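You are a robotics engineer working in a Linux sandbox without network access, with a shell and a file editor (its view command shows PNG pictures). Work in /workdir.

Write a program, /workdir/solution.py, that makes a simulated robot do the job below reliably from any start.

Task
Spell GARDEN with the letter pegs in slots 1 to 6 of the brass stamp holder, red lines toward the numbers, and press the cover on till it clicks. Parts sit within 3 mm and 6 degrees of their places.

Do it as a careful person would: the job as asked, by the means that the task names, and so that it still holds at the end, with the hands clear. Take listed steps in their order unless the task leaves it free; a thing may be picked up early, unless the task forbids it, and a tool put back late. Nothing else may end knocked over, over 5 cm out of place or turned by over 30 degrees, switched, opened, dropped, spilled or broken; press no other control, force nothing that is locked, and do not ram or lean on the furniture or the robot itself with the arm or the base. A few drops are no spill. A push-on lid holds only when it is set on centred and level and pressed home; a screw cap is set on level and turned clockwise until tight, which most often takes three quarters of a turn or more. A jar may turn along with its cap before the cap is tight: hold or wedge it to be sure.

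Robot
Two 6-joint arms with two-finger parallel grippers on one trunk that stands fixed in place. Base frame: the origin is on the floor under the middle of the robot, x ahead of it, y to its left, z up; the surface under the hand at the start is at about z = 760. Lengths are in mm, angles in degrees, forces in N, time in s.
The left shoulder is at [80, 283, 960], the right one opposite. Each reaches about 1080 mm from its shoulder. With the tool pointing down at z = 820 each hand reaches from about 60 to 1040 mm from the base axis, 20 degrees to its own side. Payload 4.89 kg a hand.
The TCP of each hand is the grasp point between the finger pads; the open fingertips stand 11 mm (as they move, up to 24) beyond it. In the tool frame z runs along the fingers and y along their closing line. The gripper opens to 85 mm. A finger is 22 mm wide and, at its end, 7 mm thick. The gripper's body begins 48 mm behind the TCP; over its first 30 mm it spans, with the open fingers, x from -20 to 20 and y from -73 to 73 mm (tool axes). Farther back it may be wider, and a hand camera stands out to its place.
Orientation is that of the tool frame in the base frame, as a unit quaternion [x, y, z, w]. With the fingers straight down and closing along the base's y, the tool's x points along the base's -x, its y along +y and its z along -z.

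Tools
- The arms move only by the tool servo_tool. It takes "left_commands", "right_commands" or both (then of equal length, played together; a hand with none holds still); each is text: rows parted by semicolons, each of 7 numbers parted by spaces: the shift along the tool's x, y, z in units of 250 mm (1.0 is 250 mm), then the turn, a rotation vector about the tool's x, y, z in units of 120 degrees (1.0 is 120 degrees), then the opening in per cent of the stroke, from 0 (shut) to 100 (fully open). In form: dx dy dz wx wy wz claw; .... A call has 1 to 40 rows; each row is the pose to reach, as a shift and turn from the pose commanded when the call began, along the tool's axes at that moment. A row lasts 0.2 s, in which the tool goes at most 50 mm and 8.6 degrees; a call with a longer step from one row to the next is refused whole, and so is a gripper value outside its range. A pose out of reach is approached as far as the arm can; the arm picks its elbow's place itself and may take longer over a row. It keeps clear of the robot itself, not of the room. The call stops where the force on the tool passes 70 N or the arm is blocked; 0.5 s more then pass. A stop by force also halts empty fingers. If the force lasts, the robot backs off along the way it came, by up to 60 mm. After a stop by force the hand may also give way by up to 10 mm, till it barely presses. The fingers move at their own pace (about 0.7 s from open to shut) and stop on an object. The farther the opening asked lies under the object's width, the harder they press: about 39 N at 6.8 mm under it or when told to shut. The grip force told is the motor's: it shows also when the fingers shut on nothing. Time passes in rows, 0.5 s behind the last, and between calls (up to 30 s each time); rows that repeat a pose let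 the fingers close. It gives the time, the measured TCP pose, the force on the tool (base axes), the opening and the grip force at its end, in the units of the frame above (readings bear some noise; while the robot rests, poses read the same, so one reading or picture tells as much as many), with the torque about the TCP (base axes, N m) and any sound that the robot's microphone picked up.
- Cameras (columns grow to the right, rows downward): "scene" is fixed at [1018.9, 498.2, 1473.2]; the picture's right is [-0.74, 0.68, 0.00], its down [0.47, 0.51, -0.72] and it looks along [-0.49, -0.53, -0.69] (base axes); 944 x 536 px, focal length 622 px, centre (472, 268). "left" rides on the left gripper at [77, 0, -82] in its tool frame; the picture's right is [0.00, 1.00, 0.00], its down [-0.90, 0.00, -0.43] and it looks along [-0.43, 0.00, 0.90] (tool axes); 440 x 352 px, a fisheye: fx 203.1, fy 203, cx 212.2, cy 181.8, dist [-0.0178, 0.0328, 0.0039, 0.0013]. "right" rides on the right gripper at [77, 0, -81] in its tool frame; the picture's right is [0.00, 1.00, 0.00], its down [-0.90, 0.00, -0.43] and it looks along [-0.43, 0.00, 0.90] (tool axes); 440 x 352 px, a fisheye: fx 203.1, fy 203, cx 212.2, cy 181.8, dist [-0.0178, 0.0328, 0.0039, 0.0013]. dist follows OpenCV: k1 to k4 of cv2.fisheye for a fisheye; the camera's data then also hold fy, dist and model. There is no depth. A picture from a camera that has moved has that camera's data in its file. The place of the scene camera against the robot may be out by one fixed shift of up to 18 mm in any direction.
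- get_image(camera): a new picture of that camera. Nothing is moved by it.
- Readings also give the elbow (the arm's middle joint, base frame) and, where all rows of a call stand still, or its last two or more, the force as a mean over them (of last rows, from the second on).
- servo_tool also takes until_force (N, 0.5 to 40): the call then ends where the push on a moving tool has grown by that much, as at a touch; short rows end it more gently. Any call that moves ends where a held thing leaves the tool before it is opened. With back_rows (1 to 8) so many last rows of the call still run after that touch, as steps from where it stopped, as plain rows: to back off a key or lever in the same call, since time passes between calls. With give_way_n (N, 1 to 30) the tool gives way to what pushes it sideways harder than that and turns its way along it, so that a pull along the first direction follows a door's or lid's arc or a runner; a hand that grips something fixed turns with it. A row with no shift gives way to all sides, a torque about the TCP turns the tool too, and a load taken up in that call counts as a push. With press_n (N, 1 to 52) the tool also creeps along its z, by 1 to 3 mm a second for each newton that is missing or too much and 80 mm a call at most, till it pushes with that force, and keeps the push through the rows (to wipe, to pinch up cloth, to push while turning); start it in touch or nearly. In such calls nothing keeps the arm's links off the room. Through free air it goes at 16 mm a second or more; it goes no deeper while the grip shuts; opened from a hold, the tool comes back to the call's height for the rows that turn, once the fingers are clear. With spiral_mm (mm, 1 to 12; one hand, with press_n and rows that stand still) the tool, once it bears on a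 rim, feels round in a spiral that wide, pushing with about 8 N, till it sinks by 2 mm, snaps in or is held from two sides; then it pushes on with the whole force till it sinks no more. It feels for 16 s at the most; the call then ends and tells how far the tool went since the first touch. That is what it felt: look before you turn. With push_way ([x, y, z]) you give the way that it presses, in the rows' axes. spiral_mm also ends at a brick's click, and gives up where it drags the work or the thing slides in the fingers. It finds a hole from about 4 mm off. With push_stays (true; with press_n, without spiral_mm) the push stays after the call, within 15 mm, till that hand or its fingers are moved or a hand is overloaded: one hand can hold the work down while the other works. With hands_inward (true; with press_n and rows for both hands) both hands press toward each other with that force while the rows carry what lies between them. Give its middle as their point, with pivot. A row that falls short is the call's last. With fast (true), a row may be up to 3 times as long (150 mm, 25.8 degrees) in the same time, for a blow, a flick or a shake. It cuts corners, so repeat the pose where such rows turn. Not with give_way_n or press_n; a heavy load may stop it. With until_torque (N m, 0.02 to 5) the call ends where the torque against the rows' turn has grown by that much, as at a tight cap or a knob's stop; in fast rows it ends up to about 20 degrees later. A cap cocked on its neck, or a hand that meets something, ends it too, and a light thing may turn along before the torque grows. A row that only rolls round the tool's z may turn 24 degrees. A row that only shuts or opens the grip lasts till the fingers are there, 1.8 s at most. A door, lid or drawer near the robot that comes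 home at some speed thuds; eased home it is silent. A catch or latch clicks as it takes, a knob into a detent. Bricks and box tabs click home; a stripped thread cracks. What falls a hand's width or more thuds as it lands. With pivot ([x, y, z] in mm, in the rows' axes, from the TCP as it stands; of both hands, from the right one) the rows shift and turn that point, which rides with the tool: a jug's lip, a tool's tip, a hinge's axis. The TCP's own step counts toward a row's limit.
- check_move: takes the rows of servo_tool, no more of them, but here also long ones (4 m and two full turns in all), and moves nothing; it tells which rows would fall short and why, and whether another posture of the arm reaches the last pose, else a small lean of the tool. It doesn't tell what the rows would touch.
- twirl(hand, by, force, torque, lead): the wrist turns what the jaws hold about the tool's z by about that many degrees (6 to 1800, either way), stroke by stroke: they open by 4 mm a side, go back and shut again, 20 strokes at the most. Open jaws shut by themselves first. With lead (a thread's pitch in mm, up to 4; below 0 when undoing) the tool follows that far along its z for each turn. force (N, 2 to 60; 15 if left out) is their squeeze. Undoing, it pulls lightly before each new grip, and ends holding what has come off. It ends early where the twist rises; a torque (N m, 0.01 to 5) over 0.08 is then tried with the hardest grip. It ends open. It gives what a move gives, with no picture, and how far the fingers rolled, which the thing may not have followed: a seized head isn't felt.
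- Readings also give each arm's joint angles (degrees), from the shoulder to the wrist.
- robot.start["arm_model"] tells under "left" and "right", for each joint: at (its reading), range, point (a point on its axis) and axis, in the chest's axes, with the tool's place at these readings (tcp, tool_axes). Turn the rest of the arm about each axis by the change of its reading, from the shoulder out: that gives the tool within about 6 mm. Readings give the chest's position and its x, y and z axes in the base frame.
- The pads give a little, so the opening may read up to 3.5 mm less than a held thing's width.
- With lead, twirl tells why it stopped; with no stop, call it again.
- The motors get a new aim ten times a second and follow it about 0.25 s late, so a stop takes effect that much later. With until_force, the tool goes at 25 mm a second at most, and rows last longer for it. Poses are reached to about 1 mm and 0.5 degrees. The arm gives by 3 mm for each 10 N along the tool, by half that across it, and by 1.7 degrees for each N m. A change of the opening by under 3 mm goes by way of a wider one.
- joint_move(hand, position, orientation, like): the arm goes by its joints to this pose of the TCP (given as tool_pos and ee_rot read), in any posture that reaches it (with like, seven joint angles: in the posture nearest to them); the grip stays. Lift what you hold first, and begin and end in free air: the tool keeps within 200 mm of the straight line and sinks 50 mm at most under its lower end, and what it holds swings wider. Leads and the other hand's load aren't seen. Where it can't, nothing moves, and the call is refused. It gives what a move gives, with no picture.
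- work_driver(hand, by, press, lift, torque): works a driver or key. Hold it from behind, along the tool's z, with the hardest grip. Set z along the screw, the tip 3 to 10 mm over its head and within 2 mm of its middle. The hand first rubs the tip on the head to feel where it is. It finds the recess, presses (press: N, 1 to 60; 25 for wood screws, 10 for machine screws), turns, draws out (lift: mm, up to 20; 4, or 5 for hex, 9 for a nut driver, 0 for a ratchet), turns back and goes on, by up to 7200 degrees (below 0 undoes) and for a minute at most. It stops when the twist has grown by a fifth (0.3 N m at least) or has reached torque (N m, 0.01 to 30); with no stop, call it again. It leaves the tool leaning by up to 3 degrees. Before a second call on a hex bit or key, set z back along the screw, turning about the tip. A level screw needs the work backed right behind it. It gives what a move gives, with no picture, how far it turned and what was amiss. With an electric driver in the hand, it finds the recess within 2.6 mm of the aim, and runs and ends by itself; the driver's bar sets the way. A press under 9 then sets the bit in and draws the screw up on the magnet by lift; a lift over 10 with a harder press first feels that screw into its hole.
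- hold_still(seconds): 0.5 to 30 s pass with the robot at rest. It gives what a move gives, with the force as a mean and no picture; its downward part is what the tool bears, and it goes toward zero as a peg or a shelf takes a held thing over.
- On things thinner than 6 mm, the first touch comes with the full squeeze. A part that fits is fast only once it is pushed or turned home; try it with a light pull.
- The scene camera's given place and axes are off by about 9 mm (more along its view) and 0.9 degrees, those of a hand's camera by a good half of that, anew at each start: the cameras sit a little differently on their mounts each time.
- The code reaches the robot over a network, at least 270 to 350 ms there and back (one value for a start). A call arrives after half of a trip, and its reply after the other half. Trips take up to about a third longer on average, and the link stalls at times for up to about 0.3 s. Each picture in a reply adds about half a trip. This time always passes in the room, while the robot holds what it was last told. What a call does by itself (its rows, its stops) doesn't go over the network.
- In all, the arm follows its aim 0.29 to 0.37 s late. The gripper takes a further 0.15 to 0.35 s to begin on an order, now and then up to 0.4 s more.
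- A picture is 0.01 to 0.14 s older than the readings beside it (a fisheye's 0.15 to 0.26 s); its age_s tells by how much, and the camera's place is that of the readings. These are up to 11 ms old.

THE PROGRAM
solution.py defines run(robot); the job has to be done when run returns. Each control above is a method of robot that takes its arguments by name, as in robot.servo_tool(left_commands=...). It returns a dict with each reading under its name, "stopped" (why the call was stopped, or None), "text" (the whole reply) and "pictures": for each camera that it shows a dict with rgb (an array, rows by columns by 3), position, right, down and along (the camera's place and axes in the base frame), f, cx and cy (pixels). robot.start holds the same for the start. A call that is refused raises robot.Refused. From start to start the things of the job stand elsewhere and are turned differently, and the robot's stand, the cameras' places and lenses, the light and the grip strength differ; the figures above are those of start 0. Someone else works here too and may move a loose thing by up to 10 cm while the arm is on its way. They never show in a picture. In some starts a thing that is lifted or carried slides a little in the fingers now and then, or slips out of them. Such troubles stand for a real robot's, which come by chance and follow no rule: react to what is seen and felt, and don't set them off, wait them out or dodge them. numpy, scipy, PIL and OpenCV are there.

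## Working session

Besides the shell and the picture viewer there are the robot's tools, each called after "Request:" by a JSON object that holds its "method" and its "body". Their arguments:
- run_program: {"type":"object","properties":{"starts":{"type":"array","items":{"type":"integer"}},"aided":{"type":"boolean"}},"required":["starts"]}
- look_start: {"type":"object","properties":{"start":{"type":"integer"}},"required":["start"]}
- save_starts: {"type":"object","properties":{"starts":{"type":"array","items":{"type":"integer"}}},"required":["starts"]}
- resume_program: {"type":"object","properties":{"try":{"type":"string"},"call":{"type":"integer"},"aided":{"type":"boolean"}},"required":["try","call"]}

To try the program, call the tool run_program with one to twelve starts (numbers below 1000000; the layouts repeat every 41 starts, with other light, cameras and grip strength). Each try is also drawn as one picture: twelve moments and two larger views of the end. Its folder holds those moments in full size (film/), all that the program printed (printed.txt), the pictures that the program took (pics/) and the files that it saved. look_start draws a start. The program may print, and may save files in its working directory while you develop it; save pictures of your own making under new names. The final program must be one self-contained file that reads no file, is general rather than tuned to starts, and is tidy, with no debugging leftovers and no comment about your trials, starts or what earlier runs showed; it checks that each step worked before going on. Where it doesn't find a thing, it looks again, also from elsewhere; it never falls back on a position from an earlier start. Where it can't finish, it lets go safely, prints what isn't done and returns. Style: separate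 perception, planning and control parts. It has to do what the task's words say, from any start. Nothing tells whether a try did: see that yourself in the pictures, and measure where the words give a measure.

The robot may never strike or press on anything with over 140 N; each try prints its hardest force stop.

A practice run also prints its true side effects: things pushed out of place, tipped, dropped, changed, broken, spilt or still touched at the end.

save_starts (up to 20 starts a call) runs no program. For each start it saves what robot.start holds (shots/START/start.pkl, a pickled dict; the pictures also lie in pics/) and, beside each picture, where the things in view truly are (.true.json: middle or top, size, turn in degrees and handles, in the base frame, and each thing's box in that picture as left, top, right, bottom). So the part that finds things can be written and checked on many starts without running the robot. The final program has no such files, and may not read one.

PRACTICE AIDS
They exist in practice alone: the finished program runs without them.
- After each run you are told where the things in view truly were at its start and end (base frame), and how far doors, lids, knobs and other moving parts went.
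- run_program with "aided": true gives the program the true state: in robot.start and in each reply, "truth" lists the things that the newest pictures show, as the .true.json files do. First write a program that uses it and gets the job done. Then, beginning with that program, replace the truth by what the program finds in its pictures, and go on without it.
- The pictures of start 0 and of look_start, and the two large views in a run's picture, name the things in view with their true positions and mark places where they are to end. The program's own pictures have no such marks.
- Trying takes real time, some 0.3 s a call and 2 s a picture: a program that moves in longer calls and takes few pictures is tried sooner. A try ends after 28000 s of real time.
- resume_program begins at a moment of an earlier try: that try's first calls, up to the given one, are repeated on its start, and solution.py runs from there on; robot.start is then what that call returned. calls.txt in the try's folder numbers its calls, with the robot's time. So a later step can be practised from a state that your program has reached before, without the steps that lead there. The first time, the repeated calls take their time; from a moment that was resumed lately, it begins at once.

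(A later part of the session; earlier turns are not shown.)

```bash
cd /workdir && cat parts/c_views.py parts/d_holder.py
```

```text
# ======================================================================================
# Perception: pictures and the fitting of shapes to them
# ======================================================================================

class Camera:
    """A hand's fisheye camera; mount is its pose in the tool frame."""

    FIELD = 60.0

    def __init__(self, picture, tool):
        axes = np.array([picture["right"], picture["down"], picture["along"]]).T
        self.given_mount = tool.inv() @ Pose(picture["position"], Rotation.from_matrix(axes).as_matrix())
        self.mount = self.given_mount
        self.focal = np.array([picture["f"], picture["fy"]], np.float32)
        self.centre = np.array([picture["cx"], picture["cy"]], np.float32)
        self.dist = np.array(picture["dist"], np.float32)
        rows, columns = picture["rgb"].shape[:2]
        self.rays = self.directions(grid(range(rows), range(columns))[:, ::-1]).reshape(rows, columns, 3)
        self.field = np.pad(np.float32(self.rays[3:-3, 3:-3, 2] > np.cos(np.radians(self.FIELD))), 3)

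    def spread(self, angle):
        k, square = self.dist, angle * angle
        return angle * (1 + square * (k[0] + square * (k[1] + square * (k[2] + square * k[3]))))

    def pixels(self, points):
        radius = np.sqrt(points[..., 0] ** 2 + points[..., 1] ** 2) + 1e-6
        scale = self.spread(np.arctan2(radius, points[..., 2])) / radius
        return points[..., :2] * scale[..., None] * self.focal + self.centre

    def directions(self, pixels):
        flat = (pixels - self.centre) / self.focal
        angles = np.linspace(0, np.pi / 2, 400)
        angle = np.interp(norm(flat), self.spread(angles), angles)[..., None]
        return np.concatenate([unit(flat) * np.sin(angle), np.cos(angle)], -1)


def sample(image, pixels):
    """The image's values at these (column, row) places; zero outside it."""
    places = pixels.reshape(-1, 2).astype(np.float32)
    padded = np.resize(places, (len(places) // 512 + 1, 512, 2))
    values = cv2.remap(image, padded, None, cv2.INTER_LINEAR).reshape((-1,) + image.shape[2:])
    return values[:len(places)].reshape(pixels.shape[:-1] + image.shape[2:])


def blurred(image, sigma):
    return cv2.GaussianBlur(image, (0, 0), sigma)


def ramp(value, low, high):
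    """0 at low, 1 at high, level beyond them."""
    return np.clip((value - low) / (high - low), 0, 1)


def tint(rgb, weights):
    """A mix of the colour channels, as a share of the brightness."""
    return rgb @ np.float32(weights) / (rgb.max(-1) + 30)


REDNESS, WARMTH, YELLOWNESS, BLUENESS = (1, -2, 1), (1, 0, -1), (0, 1, -1), (-1, 0.6, 0.4)


class View:
    """A picture from a hand, with the tool's pose and opening at that time."""

    def __init__(self, rgb, camera, tool, opening):
        self.camera, self.tool, self.gripper = camera, tool, hand(round(opening))[:7].grown(0.5)
        self.rgb = self.balanced(rgb.astype(np.float32))

    @staticmethod
    def balanced(rgb):
        """Take out the colour cast: the table and the gripper are grey."""
        greyish = (np.ptp(rgb, axis=2) < 0.25 * rgb.max(2)) & (rgb.max(2) > 30) & (rgb.max(2) < 170)
        if greyish.sum() < 500:
            return rgb
        cast = np.median(rgb[greyish] / rgb[greyish].mean(1, keepdims=True), axis=0)
        return np.minimum(rgb * (cast.max() / cast), 255)

    @property
    def eye(self):
        return self.tool @ self.camera.mount

    def project(self, points, mount=None):
        eye = self.eye if mount is None else self.tool @ mount
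        return self.camera.pixels((points - eye.p.astype(points.dtype)) @ eye.R.astype(points.dtype))

    def ray(self, pixel):
        return self.eye.R @ self.camera.directions(np.asarray(pixel, float))

    def meet(self, pixel, z):
        """Where the pixel's ray comes to this height."""
        ray = self.ray(pixel)
        return self.eye.p + ray * (z - self.eye.p[2]) / min(ray[2], -0.05)

    @cached_property
    def open_field(self):
        """1 where the picture shows the room, 0 where it shows the hand or the lens's rim."""
        mount, rays = self.camera.mount, self.camera.rays[::2, ::2]
        hidden = self.gripper.hide(mount.p, mount(300 * rays.reshape(-1, 3))).reshape(rays.shape[:2])
        return cv2.resize(np.float32(~hidden), self.rgb.shape[1::-1]) * self.camera.field

    @cached_property
    def cues(self):
        """Per pixel: how wooden, how red, how green-bright, and whether the room shows."""
        redness = tint(blurred(self.rgb, 0.7), REDNESS)
        around = (cv2.medianBlur(np.uint8(np.clip(128 + 250 * redness, 0, 255)), 15) - np.float32(128)) / 250
        red = ramp(redness - np.clip(around, -0.15, 0.1), 0.02, 0.25)
        wooden = ramp(tint(self.rgb, WARMTH), 0.04, 0.14) * ramp(redness, 0.3, 0.15)
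        wooden = np.maximum(wooden, 0.7 * ramp(self.rgb[..., 0], 240, 252))
        return np.dstack([wooden, red, blurred(self.rgb[..., 1], 0.8), self.open_field])

    @cached_property
    def slopes(self):
        """Per pixel: the gradients of brightness and of warmth, along columns and rows."""
        rgb = blurred(self.rgb, 1.0)
        layers = [np.log(rgb[..., 1] + 25), 2 * tint(rgb, WARMTH)]
        return np.dstack([slope for layer in layers for slope in np.gradient(layer)[::-1]])

    def grain(self, point):
        """The size of a pixel at this point."""
        return norm(point - self.eye.p) / self.camera.focal[0]

    def shows(self, points, screens=NOTHING):
        hidden = (self.gripper.at(self.tool) + screens).hide(self.eye.p, points)
        return (sample(self.camera.field, self.project(points)) > 0.9) & ~hidden

    def level_patch(self, z):
        """A square of points at this height over which the view looks; rows run along x."""
        ticks = np.arange(-240, 240, 2.5)
        return grid(ticks, ticks, [0]).reshape(len(ticks), -1, 3) + self.meet((self.camera.centre[0], 130), z)

    def colours_at(self, points):
        pixels = self.project(points)
        return sample(blurred(self.rgb, 0.8), pixels), sample(self.open_field, pixels) > 0.9


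def best_views(views, point, count):
    """The views that show a point closest."""
    near = point + grid((-12, 12), (-12, 12), [0])
    return sorted((view for view in views if view.shows(near).all()), key=lambda view: view.grain(point))[:count]


class Outline:
    """Points on a thing's edges, and the rule by which an edge shows in a picture.

    Each point has a tangent and the normals of the two faces that meet there. contrast
    rates the step between the colours just inside and just outside the edge.
    """

    def __init__(self, edges, spacing, contrast, rim_only=False, solid=NOTHING):
        rows = []
        for a, b, one, two in np.array(edges, float):
            count = max(1, round(norm(b - a) / spacing))
            rows += [(a + (b - a) * (i + 1) / (count + 1), unit(b - a), one, two) for i in range(count)]
        self.points, self.tangents, self.one, self.two = np.array(rows).transpose(1, 0, 2)
        self.contrast, self.rim_only, self.solid = contrast, rim_only, solid.grown(-0.3)

    def marks(self, view, pose, reach, screens=NOTHING):
        """Look across each visible edge point for the edge, up to reach pixels away."""
        eye = pose.inv()(view.eye.p)
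        one, two = (np.sum((eye - self.points) * normal, 1) > 0 for normal in (self.one, self.two))
        seen = (one ^ two if self.rim_only else one | two) & ~self.solid.hide(eye, self.points)
        seen &= view.shows(pose(self.points), screens)
        points, tangents = self.points[seen], self.tangents[seen]
        outward = np.where(one[:, None], self.two, self.one)[seen]
        pixels = view.project(pose(points))
        along = view.project(pose(points + tangents)) - pixels
        across = unit(along[:, ::-1] * [1, -1])
        across *= np.sign(np.sum(across * (view.project(pose(points + outward)) - pixels), 1))[:, None]
        steps = np.arange(-reach - 1.75, reach + 1.76, 0.25)
        places = pixels[:, None] + steps[:, None] * across[:, None]
        colours = np.mean([sample(view.rgb, places + k * along[:, None]) for k in (-1.5, 0, 1.5)], 0)
        rating, steps = self.contrast(colours[:, :-6], colours[:, 6:]), steps[3:-3]
        best = (rating * (1 - 0.5 * (steps / (reach + 1)) ** 2)).argmax(1)
        peak = rating[np.arange(len(best)), best]
        weight = np.clip(rating - 0.7 * peak[:, None], 0, None) * (np.abs(steps - steps[best, None]) < 1.3)
        offset = weight @ steps / (weight.sum(1) + 1e-6)
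        found = (peak > 4) & (np.abs(steps[best]) <= reach)
        return Marks(view, points, pixels + offset[:, None] * across, across, found * ramp(peak, 0, 20))


@dataclass
class Marks:
    """Edge points of a shape and the pixels at which a view shows them."""
    view: View
    points: np.ndarray
    pixels: np.ndarray
    across: np.ndarray
    weight: np.ndarray

    def misses(self, pose, mount=None):
        return np.sum((self.view.project(pose(self.points), mount) - self.pixels) * self.across, 1)

    def __call__(self, pose, mount=None):
        return self.misses(pose, mount) * self.weight / 0.5

    def hits(self, pose):
        return (self.weight > 0) & (np.abs(self.misses(pose)) < 1.0)


def box_edges(solid):
    """The edges of upright boxes, each as (start, end, normal, normal)."""
    edges = []
    for centre, half in zip(solid.centres, solid.halves):
        for k, (s, t) in itertools.product(range(3), grid((-1, 1), (-1, 1))):
            along, one, two = np.roll(np.eye(3), k, 0) * [[1], [s], [t]]
            middle = centre + (one + two) * half
            edges.append((middle - along * half, middle + along * half, one, two))
    return edges


def settle(residuals, spread, step):
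    """Improve a step so that it zeroes the residuals, outliers aside; spread is its likely size."""
    free = np.diag(spread)[np.flatnonzero(spread)]
    x, here = np.linalg.lstsq(free.T, step, rcond=None)[0], residuals(step)
    if not here.any():
        return step
    J = np.transpose([(residuals(step + 0.02 * way) - here) / 0.02 for way in free])
    change = np.zeros(len(free))
    for _ in range(12):
        left = here + J @ change
        weight = 1 / (1 + (left / max(1.0, 2 * np.median(np.abs(left[here != 0])))) ** 2)
        change = -np.linalg.solve(J.T * weight @ J + np.eye(len(free)), J.T * weight @ here + x)
    return step + change @ free


def fit(pose, spread, reaches, measure):
    """Move a pose to agree with the terms that measure(pose, reach) gives, in ever narrower bands.

    spread is the likely error of the pose: three shifts and three turns, in its own axes.
    """
    def moved(step):
        return pose @ Pose().nudged(step)

    step = np.zeros(6)
    for reach in reaches:
        terms = measure(moved(step), reach)
        step = settle(lambda s: np.concatenate([term(moved(s)) for term in terms]), spread, step)
    return moved(step)


def agreement(outline, views, pose, screens=NOTHING):
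    """The share of the visible edge points that lie on edges in the pictures."""
    hits = np.concatenate([outline.marks(view, pose, 2.0, screens).hits(pose) for view in views])
    return hits.sum() / max(len(hits), 20)


def best_match(points, *cues):
    """The level pose that suits all cues best, up to a half turn, and how well.

    A cue is a layer over the points and a pattern, a function of the thing's own x and y.
    """
    ticks = np.arange(-100, 100.1, points[1, 0, 0] - points[0, 0, 0])
    x, y = np.meshgrid(ticks, ticks, indexing="ij")
    scores = []
    for yaw in np.radians(np.arange(0, 180, 3)):
        u, v = x * np.cos(yaw) + y * np.sin(yaw), y * np.cos(yaw) - x * np.sin(yaw)
        scores.append(np.prod([cv2.filter2D(np.float32(layer), -1, np.float32(pattern(u, v))).clip(0)
                               for layer, pattern in cues], 0))
    turn, row, column = np.unravel_index(np.argmax(scores), np.shape(scores))
    return Pose(points[row, column], rot_z(3 * turn)), scores[turn][row, column] ** (1 / len(cues))


def patch(inside, outside):
    """A pattern that averages over one region and takes off the average over another."""
    return inside / inside.sum() - outside / outside.sum()


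def within(u, v, half_u, half_v):
    return (np.abs(u) < half_u) & (np.abs(v) < half_v)


# ======================================================================================
# Perception: the holder, the cameras' mounts, the cover, the bare table
# ======================================================================================

def top_face_edges(x0, x1, y0, y1, z, hole=False):
    """The four sides of a level rectangle, facing out of a face or into a hole."""
    corners = np.array([(x0, y0, z), (x1, y0, z), (x1, y1, z), (x0, y1, z)], float)
    outward = np.array([(0, -1, 0), (1, 0, 0), (0, 1, 0), (-1, 0, 0)]) * (-1 if hole else 1)
    return [(corners[i], corners[(i + 1) % 4], UP, outward[i]) for i in range(4)]


def brighter_inside(inner, outer):
    return (inner - outer) @ np.float32([0.5, 0.5, 0])


SLOT_HALF, SLOT_LIP = (9.5, 11.4), -1.0
SLOT_PLACES = [seat(slot).p[0] for slot in range(len(WORD))]
HOLDER_BODY = Outline(top_face_edges(-88, 88, -25, 25, 0), 4.0, brighter_inside)


@lru_cache(maxsize=None)
def holder_outline(filled):
    edges = top_face_edges(-88, 88, -28, 22, 0)
    for slot, x in enumerate(SLOT_PLACES):
        if slot not in filled:
            edges += top_face_edges(x - SLOT_HALF[0], x + SLOT_HALF[0], -SLOT_HALF[1], SLOT_HALF[1], SLOT_LIP, True)
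    return Outline(edges, 5.0, brighter_inside, solid=sum((PEG.at(seat(slot))[:1] for slot in filled), NOTHING))


def spot_holder(view, table, filled=()):
    """A rough pose of the holder's body in one view, up to a half turn, and how well it suits."""
    points = view.level_patch(table + HOLDER_HEIGHT)
    rgb, seen = view.colours_at(points)
    brass = ramp(tint(rgb, YELLOWNESS), 0.1, 0.5) * seen
    light = (ramp(rgb[..., 0] / (blurred(rgb[..., 0], 8) + 10), 0.4, 1.2) - 0.75) * seen

    def body(u, v):
        return patch(within(u, v, 88, 25), within(u, v, 98, 35) & ~within(u, v, 90, 27))

    def slots(u, v):
        return patch(within(u, v, 88, 25) & ~within(u, v, 67, 16), within(u, v, 65, 9))

    return best_match(points, (brass, body)) if filled else best_match(points, (brass, body), (light, slots))


def both_ways(body):
    """The two poses of the holder that have this body."""
    return [body @ Pose(R=rot_z(turn)) @ Pose([0, 3, 0]) for turn in (0, 180)]


def fit_outline(outline, views, pose, spread, reaches, screens=NOTHING):
    return fit(pose, spread, reaches, lambda at, reach: [outline.marks(view, at, reach, screens) for view in views])


def calibrate(camera, views, bodies, table):
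    """Set a camera's mount from its views of the empty holder and the rough body found in each.

    Gives the holder's pose and the least share of its edge points that agree in a view.
    """
    spread = np.array([5, 5, 6, 0.6, 0.6, 0.6, 20, 20, 1.5, 0, 0, 5])

    def adjust(outline, origin, starts, step):
        for reach in (3, 3, 2, 2):
            marks = [outline.marks(view, start, reach) for view, start in zip(views, starts)]
            step = settle(lambda s: np.concatenate([m(origin.nudged(s[6:]), camera.given_mount.nudged(s[:6]))
                                                    for m in marks]), spread, step)
            camera.mount, starts = camera.given_mount.nudged(step[:6]), [origin.nudged(step[6:])] * len(views)
        return min(agreement(outline, [view], starts[0]) for view in views), starts[0], step

    level = bodies[0].at_height(table + HOLDER_HEIGHT)
    bodies = [body @ Pose(R=rot_z(180 * (abs(wrap(body.yaw - level.yaw)) > 90))) for body in bodies]
    bodies = [fit_outline(HOLDER_BODY, [view], body, [6, 6, 8, 0, 0, 3], (10, 6, 3, 2))
              for view, body in zip(views, bodies)]
    _, body, step = adjust(HOLDER_BODY, level, bodies, np.zeros(12))
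    holder = max(both_ways(body), key=lambda pose: agreement(holder_outline(()), views, pose))
    step = np.r_[step[:6], 0, 0, step[8], 0, 0, 0]
    share, holder, _ = adjust(holder_outline(()), holder.at_height(level.p[2]), [holder] * len(views), step)
    return holder, share


def bluer_inside(inner, outer):
    return norm(inner - outer) * ramp(tint(inner, BLUENESS) - tint(outer, BLUENESS), -0.005, 0.03)


def browner_inside(inner, outer):
    return norm(inner - outer) * ramp(tint(inner, REDNESS) - tint(outer, REDNESS), -0.01, 0.02)


PLATE_OUTLINE = Outline(box_edges(COVER[:1]), 4.0, bluer_inside, rim_only=True, solid=COVER[1:2].grown(1.0))


def knob_outline(view, cover):
    """The two flanks of the knob as the view sees them."""
    sight = unit(cover.inv()(view.eye.p) - KNOB)
    side = unit(np.cross(sight, [1, 0.01, 0]))
    ways = [rot(sight * angle) @ side for angle in range(0, 360, 15)]
    rim = [(KNOB + KNOB_RADIUS * way, np.cross(sight, way), way) for way in ways if abs(way[2]) < 0.3]
    return Outline([(point - along, point + along, sight, way) for point, along, way in rim], 4.0, browner_inside)


def fit_cover(views, pose, spread, reaches=(6, 4, 2, 2)):
    """The cover's pose fitted to the views, and the share of its edge points that agree."""
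    def measure(at, reach):
        return [outline.marks(view, at, reach) for view in views for outline in (PLATE_OUTLINE, knob_outline(view, at))]
    pose = fit(pose, spread, reaches, measure)
    return pose, agreement(PLATE_OUTLINE, views, pose)


def spot_cover(view, table):
    """A rough pose of the cover in one view, and how well it suits."""
    points = view.level_patch(table + BOARD_HEIGHT / 2 + PLATE_HEIGHT)
    rgb, seen = view.colours_at(points)
    blue = (ramp(tint(rgb, BLUENESS), 0.0, 0.1) + ramp(tint(rgb, BLUENESS), -0.15, 0.0) - 1) * seen
    rgb, seen = view.colours_at(points + KNOB)
    brown = ramp(tint(rgb, REDNESS), 0.01, 0.07) * ramp(tint(rgb, WARMTH), 0.08, 0.2) * seen

    def plate(u, v):
        return patch(within(u, v, 85, 15) & (np.abs(u) > 18), within(u, v, 97, 27) & ~within(u, v, 90, 20))

    def knob(u, v):
        return patch(np.hypot(u, v) < 11, np.abs(np.hypot(u, v) - 21) < 4)

    return best_match(points, (blue, plate), (brown, knob))


def find_cover(views, table):
    """The cover's pose, if the views show it."""
    best, found = 0.5, None
    for view in views:
        pose, score = spot_cover(view, table)
        if score > 0.25:
            pose = fit_cover([view], pose, [8, 8, 3, 0, 0, 3])[0]
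            pose, share = fit_cover(best_views(views, pose.p, 3) or [view], pose, [4, 4, 4, 0, 2, 2])
            if share * min(1.0, 0.5 + score) > best:
                best, found = share * min(1.0, 0.5 + score), pose
    return found


def even_spots(views, table):
    """Places where the table or a board is flat and plain for some way around."""
    disc = np.array([point for point in grid(*[range(-27, 28, 3)] * 2, [0]) if norm(point) < 28])
    spots = []
    for spot in grid(range(540, 741, 20), range(-540, 601, 20), [table]):
        steepness = [np.percentile(norm(sample(view.slopes, view.project(spot + disc))), 98)
                     for view in best_views(views, spot, 2) if view.shows(spot + disc).all()]
        if min(steepness, default=1.0) < 0.045:
            spots.append(spot)
    return spots
```

```bash
cd /workdir && cat parts/e_pegs.py
```

```text
# ======================================================================================
# Perception: the pegs
# ======================================================================================

@dataclass(eq=False)
class Peg:
    """A peg as last seen; letter is None while its face is unread."""
    pose: Pose
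    letter: str | None
    likeness: float = 0.0
    evidence: float = 0.0
    examined: bool = False

    @property
    def middle(self):
        return self.pose(PEG_MIDDLE)

    @property
    def solid(self):
        return PEG.at(self.pose)

    @property
    def upright(self):
        return self.pose.R[2, 2] > 0.985


FACE_STEP = 0.75
FACE_X, FACE_Y = FACE_STEP * np.arange(-11, 12), FACE_STEP * np.arange(-15, 16)
FACE_POINTS = grid(FACE_X, FACE_Y, [0])


@lru_cache(maxsize=None)
def print_on(letter):
    """How much the print darkens a peg's face, on a grid four times as fine as FACE_POINTS."""
    if letter is None:
        return np.mean([print_on(each) for each in GLYPHS], 0)
    x, y = np.meshgrid(np.linspace(FACE_X[0], FACE_X[-1], 4 * len(FACE_X) - 3),
                       np.linspace(FACE_Y[0], FACE_Y[-1], 4 * len(FACE_Y) - 3), indexing="ij")
    points, away = np.dstack([x, y - GLYPH_MIDDLE]), np.inf
    for stroke in GLYPHS[letter]:
        for a, b in itertools.pairwise(np.array(stroke, float)):
            share = np.clip((points - a) @ (b - a) / norm(b - a) ** 2, 0, 1)
            away = np.minimum(away, norm(points - a - share[..., None] * (b - a)))
    ink = ramp(np.maximum(away - GLYPH_STROKE / 2, np.abs(points[..., 1]) - GLYPH_HEIGHT / 2), 0.1, -0.1)
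    line = ramp(np.maximum(np.abs(x) - 7.1, np.abs(y - RED_LINE[1]) - 0.8), 0.1, -0.1)
    return np.float32(ink + 0.75 * line)


def expected_face(letter, blur_x, blur_y):
    fine = cv2.GaussianBlur(print_on(letter), (0, 0), sigmaX=4 * blur_y / FACE_STEP, sigmaY=4 * blur_x / FACE_STEP)
    return -fine[::4, ::4].ravel()


def standard(values):
    return unit(values - values.mean(-1, keepdims=True))


class FaceMatch:
    """Compares the face of a peg in one view with the print of a letter, shading aside."""

    def __init__(self, view, pose, screens=NOTHING):
        self.view = view
        seen = view.shows(pose(FACE_POINTS), screens)
        facing = unit(view.eye.p - pose.p) @ pose.R[:, 2]
        self.usable = facing > 0.3 and seen.mean() > 0.8
        if self.usable:
            self.seen, self.points = seen, FACE_POINTS[seen]
            pixels_per_mm = norm(view.project(pose(np.eye(3)[:2])) - view.project(pose.p))
            self.blur, self.sharpness = 0.9 / pixels_per_mm, np.sqrt(pixels_per_mm.prod())
            x, y, _ = self.points.T
            self.shading = np.linalg.qr(np.c_[np.ones(len(x)), x, y, x * y])[0]

    def detail(self, values):
        return unit(values - self.shading @ (values @ self.shading))

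    def observed(self, pose):
        return self.detail(sample(self.view.rgb, self.view.project(pose(self.points)))[:, 1])

    def likeness(self, pose):
        """The best correlation with each letter, within a small shift."""
        seen = np.array([self.observed(pose @ Pose(shift)) for shift in 0.3 * grid(range(-3, 4), range(-3, 4), [0])])
        return np.array([(seen @ self.expected(letter)).max() for letter in GLYPHS])

    def expected(self, letter):
        return self.detail(expected_face(letter, *self.blur)[self.seen])

    def term(self, letter):
        expected = self.expected(letter)
        return lambda pose: 25 * self.sharpness * (self.observed(pose) - expected)


def face_matches(views, pose, screens=NOTHING):
    return [match for match in (FaceMatch(view, pose, screens) for view in views) if match.usable]


def read_letter(views, pose, screens=NOTHING):
    """The letter on a peg's face and its likeness, or None where the views leave it in doubt."""
    matches = face_matches(views, pose, screens)
    if not matches:
        return None, 0.0
    likeness = np.average([match.likeness(pose) for match in matches], 0, [match.sharpness ** 4 for match in matches])
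    second, best = np.sort(likeness)[-2:]
    sure = best > 0.85 and 1 - second > 1.25 * (1 - best) and max(match.sharpness for match in matches) > 0.55
    return list(GLYPHS)[likeness.argmax()] if sure else None, best


PEG_EDGES = [edge for edge in box_edges(PEG[:1]) + box_edges(PEG[1:]) if np.abs(edge[0][:2]).max() > 12
             or min(edge[0][2], edge[1][2]) < -HEAD_LENGTH]
PEG_OUTLINE = Outline(PEG_EDGES, 4.0, lambda inner, outer: norm(inner - outer) / 1.5, solid=PEG)


def fit_peg(views, pose, letter, spread, reaches=(3, 2, 2), screens=NOTHING):
    def measure(at, reach):
        faces = [match.term(letter) for match in face_matches(views, at, screens)]
        return faces + [PEG_OUTLINE.marks(view, at, reach, screens) for view in views]
    return fit(pose, spread, reaches, measure)


EDGE_PROBES = np.array([[a + share * (b - a) for share in (0.2, 0.5, 0.8)] for a, b, _, _ in PEG_EDGES])
WOOD_PROBES = np.vstack([grid((-w, w), (-7, 7), z) for w, z in ((10.5, (-4, -14)), (9, (-23, -31)))]
                        + [grid((-5.5, 5.5), (-w, w), z) for w, z in ((13, (-4, -14)), (11, (-23, -31)))])
FOOT_PROBES = grid((-6, 0, 6), (-8, 0, 8), [-PEG_LENGTH])
RIM_PROBES = np.vstack([grid((-9, 9), (-7, 0, 7), [1 - PEG_LENGTH]), grid((-5, 0, 5), (-11, 11), [1 - PEG_LENGTH])])
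LINE_PROBES = RED_LINE + grid((-4, 0, 4), [0], [0])
PRINT_CHOICE = np.flatnonzero((np.abs(FACE_POINTS[:, :2] / FACE_STEP % 3) < 0.5).all(1))
PRINT_LOOK = standard(expected_face(None, 1.3, 1.3)[PRINT_CHOICE])


def peg_evidence(view, R, p):
    """How well a view bears out each of many peg poses: above zero for, below zero against."""
    R, p = np.float32(R), np.float32(p)
    eye = np.einsum("ni,nij->nj", np.float32(view.eye.p) - p, R)
    solid = PEG.grown(-0.4)

    def probe(points):
        pixels = view.project(np.float32(points) @ R.transpose(0, 2, 1) + p[:, None])
        cues = sample(view.cues, pixels)
        return pixels, cues, (cues[..., 3] > 0.9) & ~solid.hide(eye[:, None], points)

    def mean(values, seen):
        return (values * seen).sum(1) / (seen.sum(1) + 1e-3)

    pixels, _, seen = probe(EDGE_PROBES.reshape(-1, 3))
    pixels, seen = pixels.reshape(len(p), -1, 3, 2), seen.reshape(len(p), -1, 3)
    along = pixels[:, :, 2] - pixels[:, :, 0]
    slopes = (sample(view.slopes, pixels) * seen[..., None]).sum(2) / (seen.sum(2)[..., None] + 1e-3)
    steep = norm(slopes[..., 0::2] * unit(along)[..., 1:] - slopes[..., 1::2] * unit(along)[..., :1])
    edges = mean(steep / (steep + 0.05) - 0.4, seen.sum(2) * norm(along))
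    _, cues, seen = probe(WOOD_PROBES)
    wood = mean(cues[..., 0] - 1, seen)
    _, cues, seen = probe(RIM_PROBES)
    rim = mean(cues[..., 1] - 0.1, seen) * (R[:, 2, 2] < 0.9)
    facing = unit(eye - PEG_MIDDLE)[:, 2]
    _, cues, seen = probe(FOOT_PROBES)
    foot = mean(cues[..., 1] - 0.6, seen) * ramp(-facing, 0.1, 0.45)
    _, cues, seen = probe(FACE_POINTS[PRINT_CHOICE])
    face = (standard(cues[..., 2]) @ PRINT_LOOK - 0.5) * ramp(seen.mean(1), 0.7, 0.9)
    _, cues, seen = probe(LINE_PROBES)
    face = (face + 0.3 * mean(cues[..., 1] - 0.2, seen)) * ramp(facing, 0.15, 0.5)
    return 3 * edges + 2 * wood + 0.5 * rim + 1.5 * foot + 2 * face


def evidence_for(views, pose):
    return np.mean([max(peg_evidence(view, pose.R[None], pose.p[None])[0], -0.5) for view in views])


def red_spots(view, table):
    """The middles of the small red patches in a view, as pixels, the reddest first."""
    red = (view.cues[..., 1] > 0.35) & (view.rgb[..., 0] - view.rgb[..., 2] > 20) & (view.open_field > 0.9)
    _, _, stats, middles = cv2.connectedComponentsWithStats(np.uint8(red))
    spots = []
    for area, pixel in zip(stats[1:, cv2.CC_STAT_AREA], middles[1:]):
        grain = view.grain(view.meet(pixel, table + 25))
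        if area >= 4 and 6 < area * grain ** 2 < 700 and grain < 1.8:
            spots.append((grain, view, pixel))
    return spots


def turns(leans, rolls, yaws):
    return Rotation.from_euler("ZYZ", grid(yaws, leans, rolls), degrees=True).as_matrix()


STANDING = turns([0], [0], range(0, 360, 12))
FALLEN = np.concatenate([turns([55, 87], range(0, 360, 90), range(0, 360, 15)), turns([180], [0], range(0, 180, 15))])


def guesses(view, pixel, table, attitudes):
    """Resting poses of a peg that put one of its red parts at this pixel."""
    eye, ray = view.eye.p, view.ray(pixel)
    lowest = (attitudes[:, 2] @ PEG.corners.reshape(-1, 3).T).min(1)
    rim = RED_FOOT + UP + attitudes[:, 2] * [9, 11, 0]
    R, p = [], []
    for anchor, shown in ((RED_LINE, -ray @ attitudes[..., 2].T > 0.1), (RED_FOOT, ray @ attitudes[..., 2].T > 0.1),
                          (rim, (np.abs(ray @ attitudes[..., 2].T) < 0.6) & (attitudes[:, 2, 2] < 0.9))):
        arm = np.einsum("nij,nj->ni", attitudes, np.broadcast_to(anchor, rim.shape))
        for level in (table, table + BOARD_HEIGHT):
            R.append(attitudes[shown])
            p.append((eye + ray * ((level - lowest + arm[:, 2] - eye[2]) / ray[2])[:, None] - arm)[shown])
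    return np.concatenate(R), np.concatenate(p)


def search_peg(views, R, p, spread):
    """The pose best borne out near the guesses, by trying ever smaller random changes."""
    random, score = np.random.default_rng(0), np.zeros(0)
    kept_R, kept_p = R[:0], p[:0]
    for keep, scale in ((12, 1.0), (8, 0.7), (4, 0.5), (2, 0.3), (1, 0.0)):
        score = np.r_[score, np.mean([np.maximum(peg_evidence(view, R, p), -0.5) for view in views], 0)]
        best = np.argsort(-score)[:keep]
        kept_R, kept_p, score = np.r_[kept_R, R][best], np.r_[kept_p, p][best], score[best]
        if score[0] < -0.25:
            break
        parent = np.arange(200) % len(best)
        step = random.normal(size=(200, 6)) * spread * scale
        R = Rotation.from_rotvec(step[:, 3:], degrees=True).as_matrix() @ kept_R[parent]
        p = kept_p[parent] + (kept_R[parent] - R) @ PEG_MIDDLE + step[:, :3]
    return Pose(kept_p[0], kept_R[0]), score[0]


def refine_peg(views, pose, screens=NOTHING):
    """Fit a peg closely and read it."""
    if pose.R[2, 2] > 0.985:
        pose, spread = Pose(pose.p, rot_z(pose.yaw)), [3, 3, 2, 0, 0, 6]
    else:
        spread = [3, 3, 3, 5, 5, 5]
    pose = fit_peg(views, pose, None, spread, screens=screens)
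    options = [Pose(pose.p, pose.R @ rot_z(turn)) for turn in (0, 180)]
    pose = max(options, key=lambda option: read_letter(views, option, screens)[1])
    pose = fit_peg(views, pose, read_letter(views, pose, screens)[0], spread, (2, 2), screens)
    return Peg(pose, *read_letter(views, pose, screens), evidence_for(views, pose))


def find_pegs(views, table, wanted, known=NOTHING):
    """The pegs in these views, among the places that wanted(point) accepts; known things are passed over."""
    spots = sorted((spot for view in views for spot in red_spots(view, table)), key=lambda spot: spot[0])
    pegs = []
    for attitudes, spread in ((STANDING, [1.5, 1.5, 0.7, 0, 0, 5]), (FALLEN, [2, 2, 1, 4, 4, 7])):
        for _, view, pixel in spots:
            point = view.meet(pixel, table + 25)
            explained = sum((peg.solid for peg in pegs), known).grown(3.0)
            if not wanted(point) or explained.hide(view.eye.p, view.meet(pixel, table)[None])[0]:
                continue
            chosen = best_views(views, point, 3) or [view]
            pose, score = search_peg(chosen, *guesses(view, pixel, table, attitudes), np.array(spread))
            if score > 0.3:
                peg = refine_peg(chosen, pose)
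                believed = peg.likeness > 0.85 or attitudes is FALLEN and peg.evidence > 0.6
                if believed and all(norm(peg.middle - other.middle) > 18 for other in pegs):
                    pegs.append(peg)
    return pegs


def confirm_peg(view, peg, screens=NOTHING):
    """The peg fitted anew to one close view, or None if it is no longer there."""
    if peg.upright:
        seen = refine_peg([view], peg.pose, screens)
        return seen if seen.letter and norm(seen.middle - peg.middle) < 8 else None
    pose = fit_peg([view], peg.pose, peg.letter, [1, 1, 1, 2, 2, 2], screens=screens)
    evidence = evidence_for([view], pose)
    return Peg(pose, peg.letter, peg.likeness, evidence, peg.examined) if evidence > 0.4 else None


def find_held_peg(view, expected, letter):
    """The pose of a peg held across its y, which may have slid or turned between the pads; None if unclear."""
    slides = [Pose([x, 0, z], rot([0, turn, 0])) for x, z, turn in grid(*[np.arange(-7.5, 8, 1.5)] * 2, range(-24, 25, 6))]
    poses = [expected @ slide for slide in slides]
    best = peg_evidence(view, [pose.R for pose in poses], [pose.p for pose in poses]).argmax()
    for start, spread in ((expected, [1.5, 0.7, 0.5, 0.7, 1.5, 1]), (poses[best], [3, 0.7, 3, 0.7, 6, 1])):
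        pose = fit_peg([view], start, letter, spread)
        if read_letter([view], pose)[0] == letter and evidence_for([view], pose) > evidence_for([view], poses[best]) - 0.25:
            return pose
    return None


def letters_seated(views, holder, filled):
    """For each filled slot: how like its letter the face at its seat is; None where no view shows it."""
    likeness = {}
    for slot in filled:
        pose = holder @ seat(slot)
        alike = [match.likeness(pose)[list(GLYPHS).index(WORD[slot])] for match in face_matches(views, pose)]
        likeness[slot] = max(alike, default=None)
    return likeness


def track_holder(view, holder, filled, screens=NOTHING):
    """The holder's pose fitted anew to one view, or None if it has left its place."""
    outline = holder_outline(filled)
    pose = fit_outline(outline, [view], holder, [3, 3, 0, 0, 0, 2], (5, 3, 2, 2), screens)
    here, *others = (agreement(outline, [view], pose @ Pose([SLOT_PITCH * k, 0, 0]), screens) for k in (0, -1, 1, -2, 2))
    return pose if here > max(0.55, *others) else None


def find_holder(view, table, filled):
    """The holder's pose, if this view shows it."""
    body, score = spot_holder(view, table, filled)
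    outline, rated = holder_outline(filled), []
    body = fit_outline(HOLDER_BODY, [view], body, [6, 6, 2 if filled else 8, 0, 0, 3], (10, 6, 3, 2))
    for pose in both_ways(body):
        pose = fit_outline(outline, [view], pose, [1, 1, 1, 0, 0, 1], (2, 2))
        letters = [value for value in letters_seated([view], pose, filled).values() if value is not None]
        rated.append((agreement(outline, [view], pose) + sum(letters) / len(WORD), agreement(outline, [view], pose), pose))
    _, share, pose = max(rated, key=lambda entry: entry[0])
    return pose.at_height(table + HOLDER_HEIGHT) if score > 0.25 and share > 0.6 else None
```

```bash
cd /workdir && cat parts/f_planning.py parts/g_control.py
```

```text
# ======================================================================================
# Planning: what is known, paths, reach, grips
# ======================================================================================

SAFE_HEIGHT = 60.0     # nothing in the working area stands higher above the table
TRAVEL_HEIGHT = 122.0  # at this height of the TCP the hand and its load clear all that
FULL_OPENING = 85.0


class Scene:
    """What is known of the table and the things on it."""

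    def __init__(self):
        self.table, self.holder, self.cover = NOMINAL_TABLE, None, None
        self.filled, self.pegs, self.spots = (), [], []

    def seat(self, slot):
        return self.holder @ seat(slot)

    def peg(self, letter):
        return max((peg for peg in self.pegs if peg.letter == letter), key=lambda peg: peg.likeness, default=None)

    def solids(self, *without):
        """All things on the table but the given ones."""
        solid = sum((PEG.at(seat(slot)) for slot in self.filled), HOLDER).at(self.holder)
        if self.cover and self.cover not in without:
            solid += COVER.at(self.cover)
        return sum((peg.solid for peg in self.pegs if peg not in without), solid)

    def shortfall(self, solid):
        """How much higher a solid has to be to pass over everything."""
        return max(0.0, self.table + SAFE_HEIGHT - solid.corners[..., 2].min())


def tool_turn(yaw, tilt=0.0):
    """The tool pointing down, turned by yaw; a positive tilt raises its camera."""
    return rot_z(yaw) @ rot([0, tilt, 0]) @ DOWN


def lean_and_yaw(R):
    """A tool's orientation as its lean from the vertical (a rotation vector) and its yaw."""
    axis = np.cross(-UP, R[:, 2])
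    lean = unit(axis) * np.degrees(np.arctan2(norm(axis), -R[2, 2]))
    return lean, Pose(R=rot(-lean) @ R @ DOWN).yaw


def line(a, b, step, long_way=False):
    """Tool poses from a to b, each within one row's reach of the one before."""
    (lean_a, yaw_a), (lean_b, yaw_b) = lean_and_yaw(a.R), lean_and_yaw(b.R)
    spin = wrap(yaw_b - yaw_a)
    spin -= 360.0 * np.sign(spin) * long_way
    count = int(np.ceil(max(norm(b.p - a.p) / step, (abs(spin) + norm(lean_b - lean_a)) / 8.3, 1)))
    return [Pose(a.p + t * (b.p - a.p), rot(lean_a + t * (lean_b - lean_a)) @ tool_turn(yaw_a + t * spin))
            for t in np.arange(1, count + 1) / count]


class Kinematics:
    """The joints of one arm, from the robot's own model."""

    def __init__(self, start, side):
        model = start["arm_model"][side]
        chest = Pose(start["chest position"], np.transpose(start["chest axes"]))
        self.used = [i for i, (low, high) in enumerate(model["range"]) if high > low]
        self.zero = np.array(model["at"])[self.used]
        self.low, self.high = np.array(model["range"])[self.used].T
        self.points = chest(np.array(model["point"])[self.used])
        self.axes = unit(np.array(model["axis"])[self.used] @ chest.R.T)
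        self.tool = chest @ Pose(model["tcp"], np.transpose(model["tool_axes"]))
        self.base = self.points[0]

    def forward(self, q):
        link, points, axes = Pose(), [], []
        for point, axis, angle in zip(self.points, self.axes, q - self.zero):
            points.append(link(point))
            axes.append(link.R @ axis)
            R = rot(axis * angle)
            link = link @ Pose(point - R @ point, R)
        return link @ self.tool, np.array(points), np.array(axes)

    def solve(self, goal, q):
        """Joint angles near q that put the tool at the goal, or None."""
        for _ in range(20):
            tool, points, axes = self.forward(q)
            error = np.r_[goal.p - tool.p, 300.0 * np.radians(turn_of(goal.R @ tool.R.T))]
            if norm(error) < 0.5:
                return q
            J = np.hstack([np.cross(axes, tool.p - points), 300.0 * axes]).T
            step = np.degrees(np.linalg.solve(J.T @ J + 25.0 * np.eye(len(q)), J.T @ error))
            q = q + step / max(1.0, np.abs(step).max() / 20.0)
        return None

    def within_limits(self, q, margin):
        return q is not None and np.all(q > self.low + margin) and np.all(q < self.high - margin)

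    def reaches(self, goal, table):
        """Can the tool take this pose with travel to spare in each joint and the wrist above the things?"""
        q = self.zero.copy()
        q[0] += self.axes[0, 2] * wrap(heading(goal.p - self.base) - heading(self.tool.p - self.base))
        q[-1] += self.axes[-1, 2] * wrap(lean_and_yaw(goal.R)[1] - lean_and_yaw(self.forward(q)[0].R)[1])
        q = self.solve(goal, q)
        if q is None:
            return False
        q[-1] = wrap(q[-1])
        return self.within_limits(q, 9.0) and self.forward(q)[1][3:5, 2].min() > table + SAFE_HEIGHT + 65

    def follow(self, poses, q):
        for pose in poses:
            q = self.solve(pose, q)
            if not self.within_limits(q, 1.0):
                return None
        return q

    def route(self, pose, q, legs):
        """Poses along legs (end, step), turning the way round that the wrist allows; None if it can't."""
        poses = []
        for end, step in legs:
            ways = ((way, self.follow(way, q)) for way in (line(pose, end, step, long) for long in (False, True)))
            way, q = next((option for option in ways if option[1] is not None), (None, None))
            if way is None:
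                return None
            poses, pose = poses + way + [end], end
        return poses


@dataclass(eq=False)
class Grip:
    """A way to hold a thing: the tool's pose in the thing's frame, and the width between the pads."""
    solid: Boxes
    tool: Pose
    width: float
    cost: float = 0.0


@dataclass
class Pickup:
    """A grip that one arm can take on a thing where it lies, coming in with this opening."""
    side: str
    grip: Grip
    opening: float
    cost: float


def head_grip(turn, tilt, depth, offset=0.0, cost=0.0):
    """A grip on a peg's head, with the fingertips depth beyond its middle and offset along its x."""
    R, width = tool_turn(turn, tilt), HEAD_SIZE[turn % 180 == 0]
    return Grip(PEG, Pose([offset, 0, -HEAD_LENGTH / 2] + R[:, 2] * (depth - fingertip(width)), R), width, cost)


def setting_grips(slot, filled):
    """Grips to set a peg with: fingers beside the row, off a seated neighbour, camera over the empty slots."""
    offset = 2.0 * ((slot - 1 in filled) - (slot + 1 in filled))
    return [head_grip(180, 0, 2, offset), head_grip(0, 0, 2, offset, cost=1.0)]


TURNING_GRIPS = [head_grip(turn, tilt, depth, cost=-depth / 6) for turn in range(0, 360, 90)
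                 for tilt in range(-165, 181, 15) for depth in (0, -3)]
KNOB_GRIPS = [Grip(COVER, Pose([0, 0, 7 + fingertip(2 * KNOB_RADIUS)], tool_turn(turn)), 2 * KNOB_RADIUS)
              for turn in (90, 270)]
PEG_FACINGS = {0: 0, 90: 1, 105: 1}  # lean at which a peg may be let go: the quarter turns it then lacks


def quarter_turns(R):
    """How many quarter turns a peg with this attitude lacks to stand upright."""
    return 0 if R[2, 2] > 0.985 else 1 if R[2, 2] > -0.6 else 2


def resting(solid, R, spot):
    """The pose in which a solid with this attitude rests with its middle over the spot."""
    corners = solid.at(Pose(R=R)).corners.reshape(-1, 3)
    return Pose(spot - np.r_[corners.mean(0)[:2], corners[:, 2].min()], R)


class Planner:
    """Chooses arms, grips and places for what the scene holds."""

    def __init__(self, scene, kinematics):
        self.scene, self.kinematics, self.failed = scene, kinematics, []

    def reaches(self, side, tool):
        """Can the arm take this pose, and the one above it from which it travels?"""
        above = tool.at_height(max(tool.p[2], self.scene.table + TRAVEL_HEIGHT))
        return all(self.kinematics[side].reaches(pose, self.scene.table) for pose in (above, tool))

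    def approach(self, tool, opening):
        """The tool drawn back along its fingers until the hand is above everything."""
        back = self.scene.shortfall(hand(opening).at(tool)) / -tool.R[2, 2]
        return tool @ Pose([0, 0, -max(back, 25.0)])

    def room(self, tool, opening, obstacles=NOTHING):
        """The hand's clearance in this pose and on its way in; all but the fingers keep well off the table."""
        heights = hand(opening).at(tool).corners[..., 2].min(1) - self.scene.table
        room = min(heights[:4].min(), heights[4:].min() - 17)
        for back in (0, 12, 30, 55):
            solid = hand(opening).at(tool @ Pose([0, 0, -back]))
            room = min(room, solid[:4].gap(obstacles), solid[4:].gap(obstacles) - 4)
        return room

    def pickups(self, pose, grips, obstacles, least_room):
        """The ways to pick up a thing, the best first."""
        found = []
        for grip in grips:
            tool = pose @ grip.tool
            lean = norm(lean_and_yaw(tool.R)[0])
            if lean > 55 or abs(tool.R[2, 1]) > 0.45:
                continue
            room, opening = max((min(self.room(tool, grip.width + play, obstacles), play / 2), grip.width + play)
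                                for play in (7, 12))
            if room < least_room:
                continue
            tried = sum(np.all(np.array(tool.apart(other)) < [12, 20]) for other in self.failed)
            cost = grip.cost + lean / 40 + 0.6 * (6 - room) + 4 * tried
            found += [Pickup(side, grip, opening, cost + norm(tool.p - arm.base) / 300)
                      for side, arm in self.kinematics.items()
                      if self.reaches(side, tool) and self.reaches(side, self.approach(tool, opening))]
        return sorted(found, key=lambda pickup: pickup.cost)

    def delivery(self, pose, grips, goal, obstacles, least_room=2.0):
        """A pickup with which the thing can go straight to its goal, or None."""
        return next((pickup for pickup in self.pickups(pose, grips, obstacles, least_room)
                     if self.reaches(pickup.side, goal @ pickup.grip.tool)), None)

    def releases(self, grip, lacking):
        """Tilts of the tool at which a peg in this grip can be let go to lack so many quarter turns."""
        for tilt in sorted(range(-45, 61, 15), key=abs):
            R = tool_turn(0, tilt) @ grip.tool.R.T
            lean = np.degrees(np.arccos(np.clip(R[2, 2], -1, 1)))
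            if PEG_FACINGS.get(15 * round(lean / 15)) == lacking:
                if self.room(resting(grip.solid, R, self.scene.table * UP) @ grip.tool, grip.width + 10) > 3:
                    yield tilt

    def places(self, side, grip, tilt, tool, obstacles):
        """Poses in which an arm can put down what it holds, the handiest from this tool pose first."""
        yaw = lean_and_yaw(tool.R)[1]
        middle = np.mean([arm.base for arm in self.kinematics.values()], 0)

        def effort(spot):
            return norm(spot - tool.p) / 250 + norm(spot - middle) / 150 + max(0.0, 600 - spot[0]) / 40

        taken = []
        for spot in sorted(self.scene.spots, key=effort):
            free = Boxes.spanning((-1, 1, -1, 1, 0, 30)).at(Pose(spot)).gap(obstacles, 45.0) >= 45
            if free and len(taken) < 14 and all(norm(spot - other) > 50 for other in taken):
                taken.append(spot)
        for spot, spin in itertools.product(taken, sorted(range(-150, 181, 30), key=abs)):
            pose = resting(grip.solid, tool_turn(yaw + spin, tilt) @ grip.tool.R.T, spot)
            there = pose @ grip.tool
            if (grip.solid.at(pose).gap(obstacles) > 12 and self.room(there, grip.width + 10, obstacles) > 3
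                    and self.reaches(side, there) and self.reaches(side, self.approach(there, grip.width + 10))):
                yield pose

    def refuges(self, side, grip, tool):
        """Poses in which to put down something that can't be brought to its goal."""
        tilt = next(itertools.chain(self.releases(grip, 0), self.releases(grip, 1)), 0)
        return self.places(side, grip, tilt, tool, self.scene.solids())

    def workable(self, pose, slot, obstacles):
        """Could a peg let go in this pose be set in its slot, or else be stood up, with the next grip?"""
        if quarter_turns(pose.R) == 0:
            return self.delivery(pose, setting_grips(slot, self.scene.filled), self.scene.seat(slot), obstacles)
        axis = unit(np.cross(UP, pose.R[:, 2]))
        flat = resting(PEG, rot(axis * np.degrees(np.arcsin(pose.R[2, 2]))) @ pose.R,
                       np.r_[pose(PEG_MIDDLE)[:2], self.scene.table])
        return self.pickups(flat, self.standing_grips, obstacles, 3.0)

    @cached_property
    def standing_grips(self):
        return [grip for grip in TURNING_GRIPS if any(True for _ in self.releases(grip, 0))]

    def regrip(self, peg, slot):
        """A pickup, and places to put the peg down so that it is nearer to being set; None if there is none."""
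        obstacles, lacks = self.scene.solids(peg), quarter_turns(peg.pose.R)
        for least_room in (2.5, 0.5, -2.0):
            pickups = self.pickups(peg.pose, TURNING_GRIPS, obstacles, least_room)
            for lacking in range(min(lacks, 1) + 1):
                ways = [(pickup, tilt) for pickup in pickups for tilt in self.releases(pickup.grip, lacking)]
                for pickup, tilt in sorted(ways, key=lambda way: way[0].cost + abs(way[1]) / 60)[:6]:
                    places = self.places(pickup.side, pickup.grip, tilt, peg.pose @ pickup.grip.tool, obstacles)
                    places = (pose for pose in places if self.workable(pose, slot, obstacles))
                    first = next(places, None)
                    if first:
                        return pickup, itertools.chain([first], places)
        return None

    def viewpoint(self, side, mount, target, distance, yaw, tilt, load=NOTHING):
        """A tool pose from which the camera looks at the target, drawn in to where the arm reaches."""
        R = tool_turn(yaw, tilt)
        tool = Pose(target - R @ mount([0, -0.15 * distance, 0.99 * distance]), R)
        tool = tool.shifted(self.scene.shortfall((hand(FULL_OPENING) + load).at(tool)) * UP)
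        inward = unit((self.kinematics[side].base - tool.p) * [1, 1, 0])
        return next((pose for pose in (tool.shifted(inward * pull) for pull in range(0, 130, 15))
                     if self.reaches(side, pose)), None)


# ======================================================================================
# Control
# ======================================================================================

class Trouble(Exception):
    """A step did not come out as planned; place is where things may lie otherwise than known."""

    def __init__(self, message, place=None):
        super().__init__(message)
        self.place = place


class Arm:
    """One arm. aim is the pose last commanded, to which the rows of the next call refer."""

    def __init__(self, robot, side):
        self.robot, self.side, self.reading = robot, side, robot.start
        self.kinematics = Kinematics(robot.start, side)
        self.camera = Camera(robot.start["pictures"][side], self.pose)
        self.aim, self.opening, self.grip = self.pose, FULL_OPENING, None
        self.sounds = []

    def read(self, name):
        return self.reading[f"{self.side}_{name}"]

    @property
    def pose(self):
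        return Pose(self.read("tool_pos"), Rotation.from_quat(self.read("ee_rot")).as_matrix())

    def play(self, poses, **options):
        """Run one call through these poses; True if it was stopped."""
        steps = [self.aim.inv() @ pose for pose in poses]
        rows = [np.r_[step.p / 250, turn_of(step.R) / 120, 100 * self.opening / FULL_OPENING] for step in steps]
        text = "; ".join(" ".join(f"{value:.7f}" for value in row) for row in rows)
        try:
            self.reading = self.robot.servo_tool(**{f"{self.side}_commands": text}, **options)
        except self.robot.Refused as refusal:
            raise Trouble(f"the {self.side} arm refused a move: {refusal}") from refusal
        self.sounds += [text for text in self.reading["text"].splitlines() if text.startswith("heard")]
        stopped = bool(self.reading["stopped"])
        self.aim = self.pose if stopped or norm(self.pose.p - poses[-1].p) > 15 else poses[-1]
        if self.grip and self.read("grip_width") < self.grip.width - 6:
            self.grip = None
            raise Trouble(f"the {self.side} hand lost what it held", self.pose.p)
        return stopped

    def travel(self, goal, height):
        """Go to a pose in free air by way of this height."""
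        start = self.aim
        height = height if np.any(np.array(start.apart(goal)) > [12, 6]) else 0.0
        legs = [(start.at_height(max(height, start.p[2])), 14.0), (goal.at_height(max(height, goal.p[2])), 45.0),
                (goal, 25.0)]
        legs = [leg for leg, before in zip(legs, [start, legs[0][0], legs[1][0]]) if max(leg[0].apart(before)) > 0.01]
        poses = self.kinematics.route(start, np.array(self.read("joint angles"))[self.kinematics.used], legs)
        if poses is None:
            raise Trouble(f"the {self.side} arm has no way to {goal.p.round()}")
        poses.append(goal)
        for first in range(0, len(poses), 21):
            if self.play(poses[first:first + 21]):
                raise Trouble(f"the {self.side} arm was stopped: {self.reading['stopped']}")
        if np.any(np.array(self.pose.apart(goal)) > [12.0, 4.0]):
            raise Trouble(f"the {self.side} arm fell short of {goal.p.round()}")

    def feel(self, legs, force):
        """Go slowly along legs (end, step) until the push grows by force; True at such a touch."""
        poses = [self.aim]
        for end, step in legs:
            poses += line(poses[-1], end, step)
        touched = self.play(poses[1:], until_force=force)
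        if touched:
            way = unit(poses[-1].p - poses[-2].p)
            on_line = poses[-1].shifted(way * ((self.pose.p - poses[-1].p) @ way))
            self.aim = on_line if norm(on_line.p - self.pose.p) < 4 else self.pose
        elif norm(np.array(self.read("contact_force"))) < 2.5:
            self.aim = self.aim.shifted(0.5 * (self.pose.p - self.aim.p))
        return touched

    def search(self, force, width):
        """Press along the fingers and feel round in a spiral until what is held sinks in."""
        self.play([self.aim] * 3, press_n=force, spiral_mm=width)
        self.aim = self.pose

    def open(self, opening):
        self.grip, self.opening = None, opening
        self.play([self.aim])

    def close_on(self, grip):
        """Shut the fingers on a thing; gives the width that they find, None if they find nothing."""
        self.open(grip.width - 12)
        width = self.read("grip_width")
        if width > grip.width - 6:
            self.grip = Grip(grip.solid, grip.tool, width)
            return width
        return None

    def photograph(self):
        picture = self.robot.get_image(camera=self.side)["pictures"][self.side]
        return View(picture["rgb"], self.camera, self.pose, self.read("grip_width"))
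```

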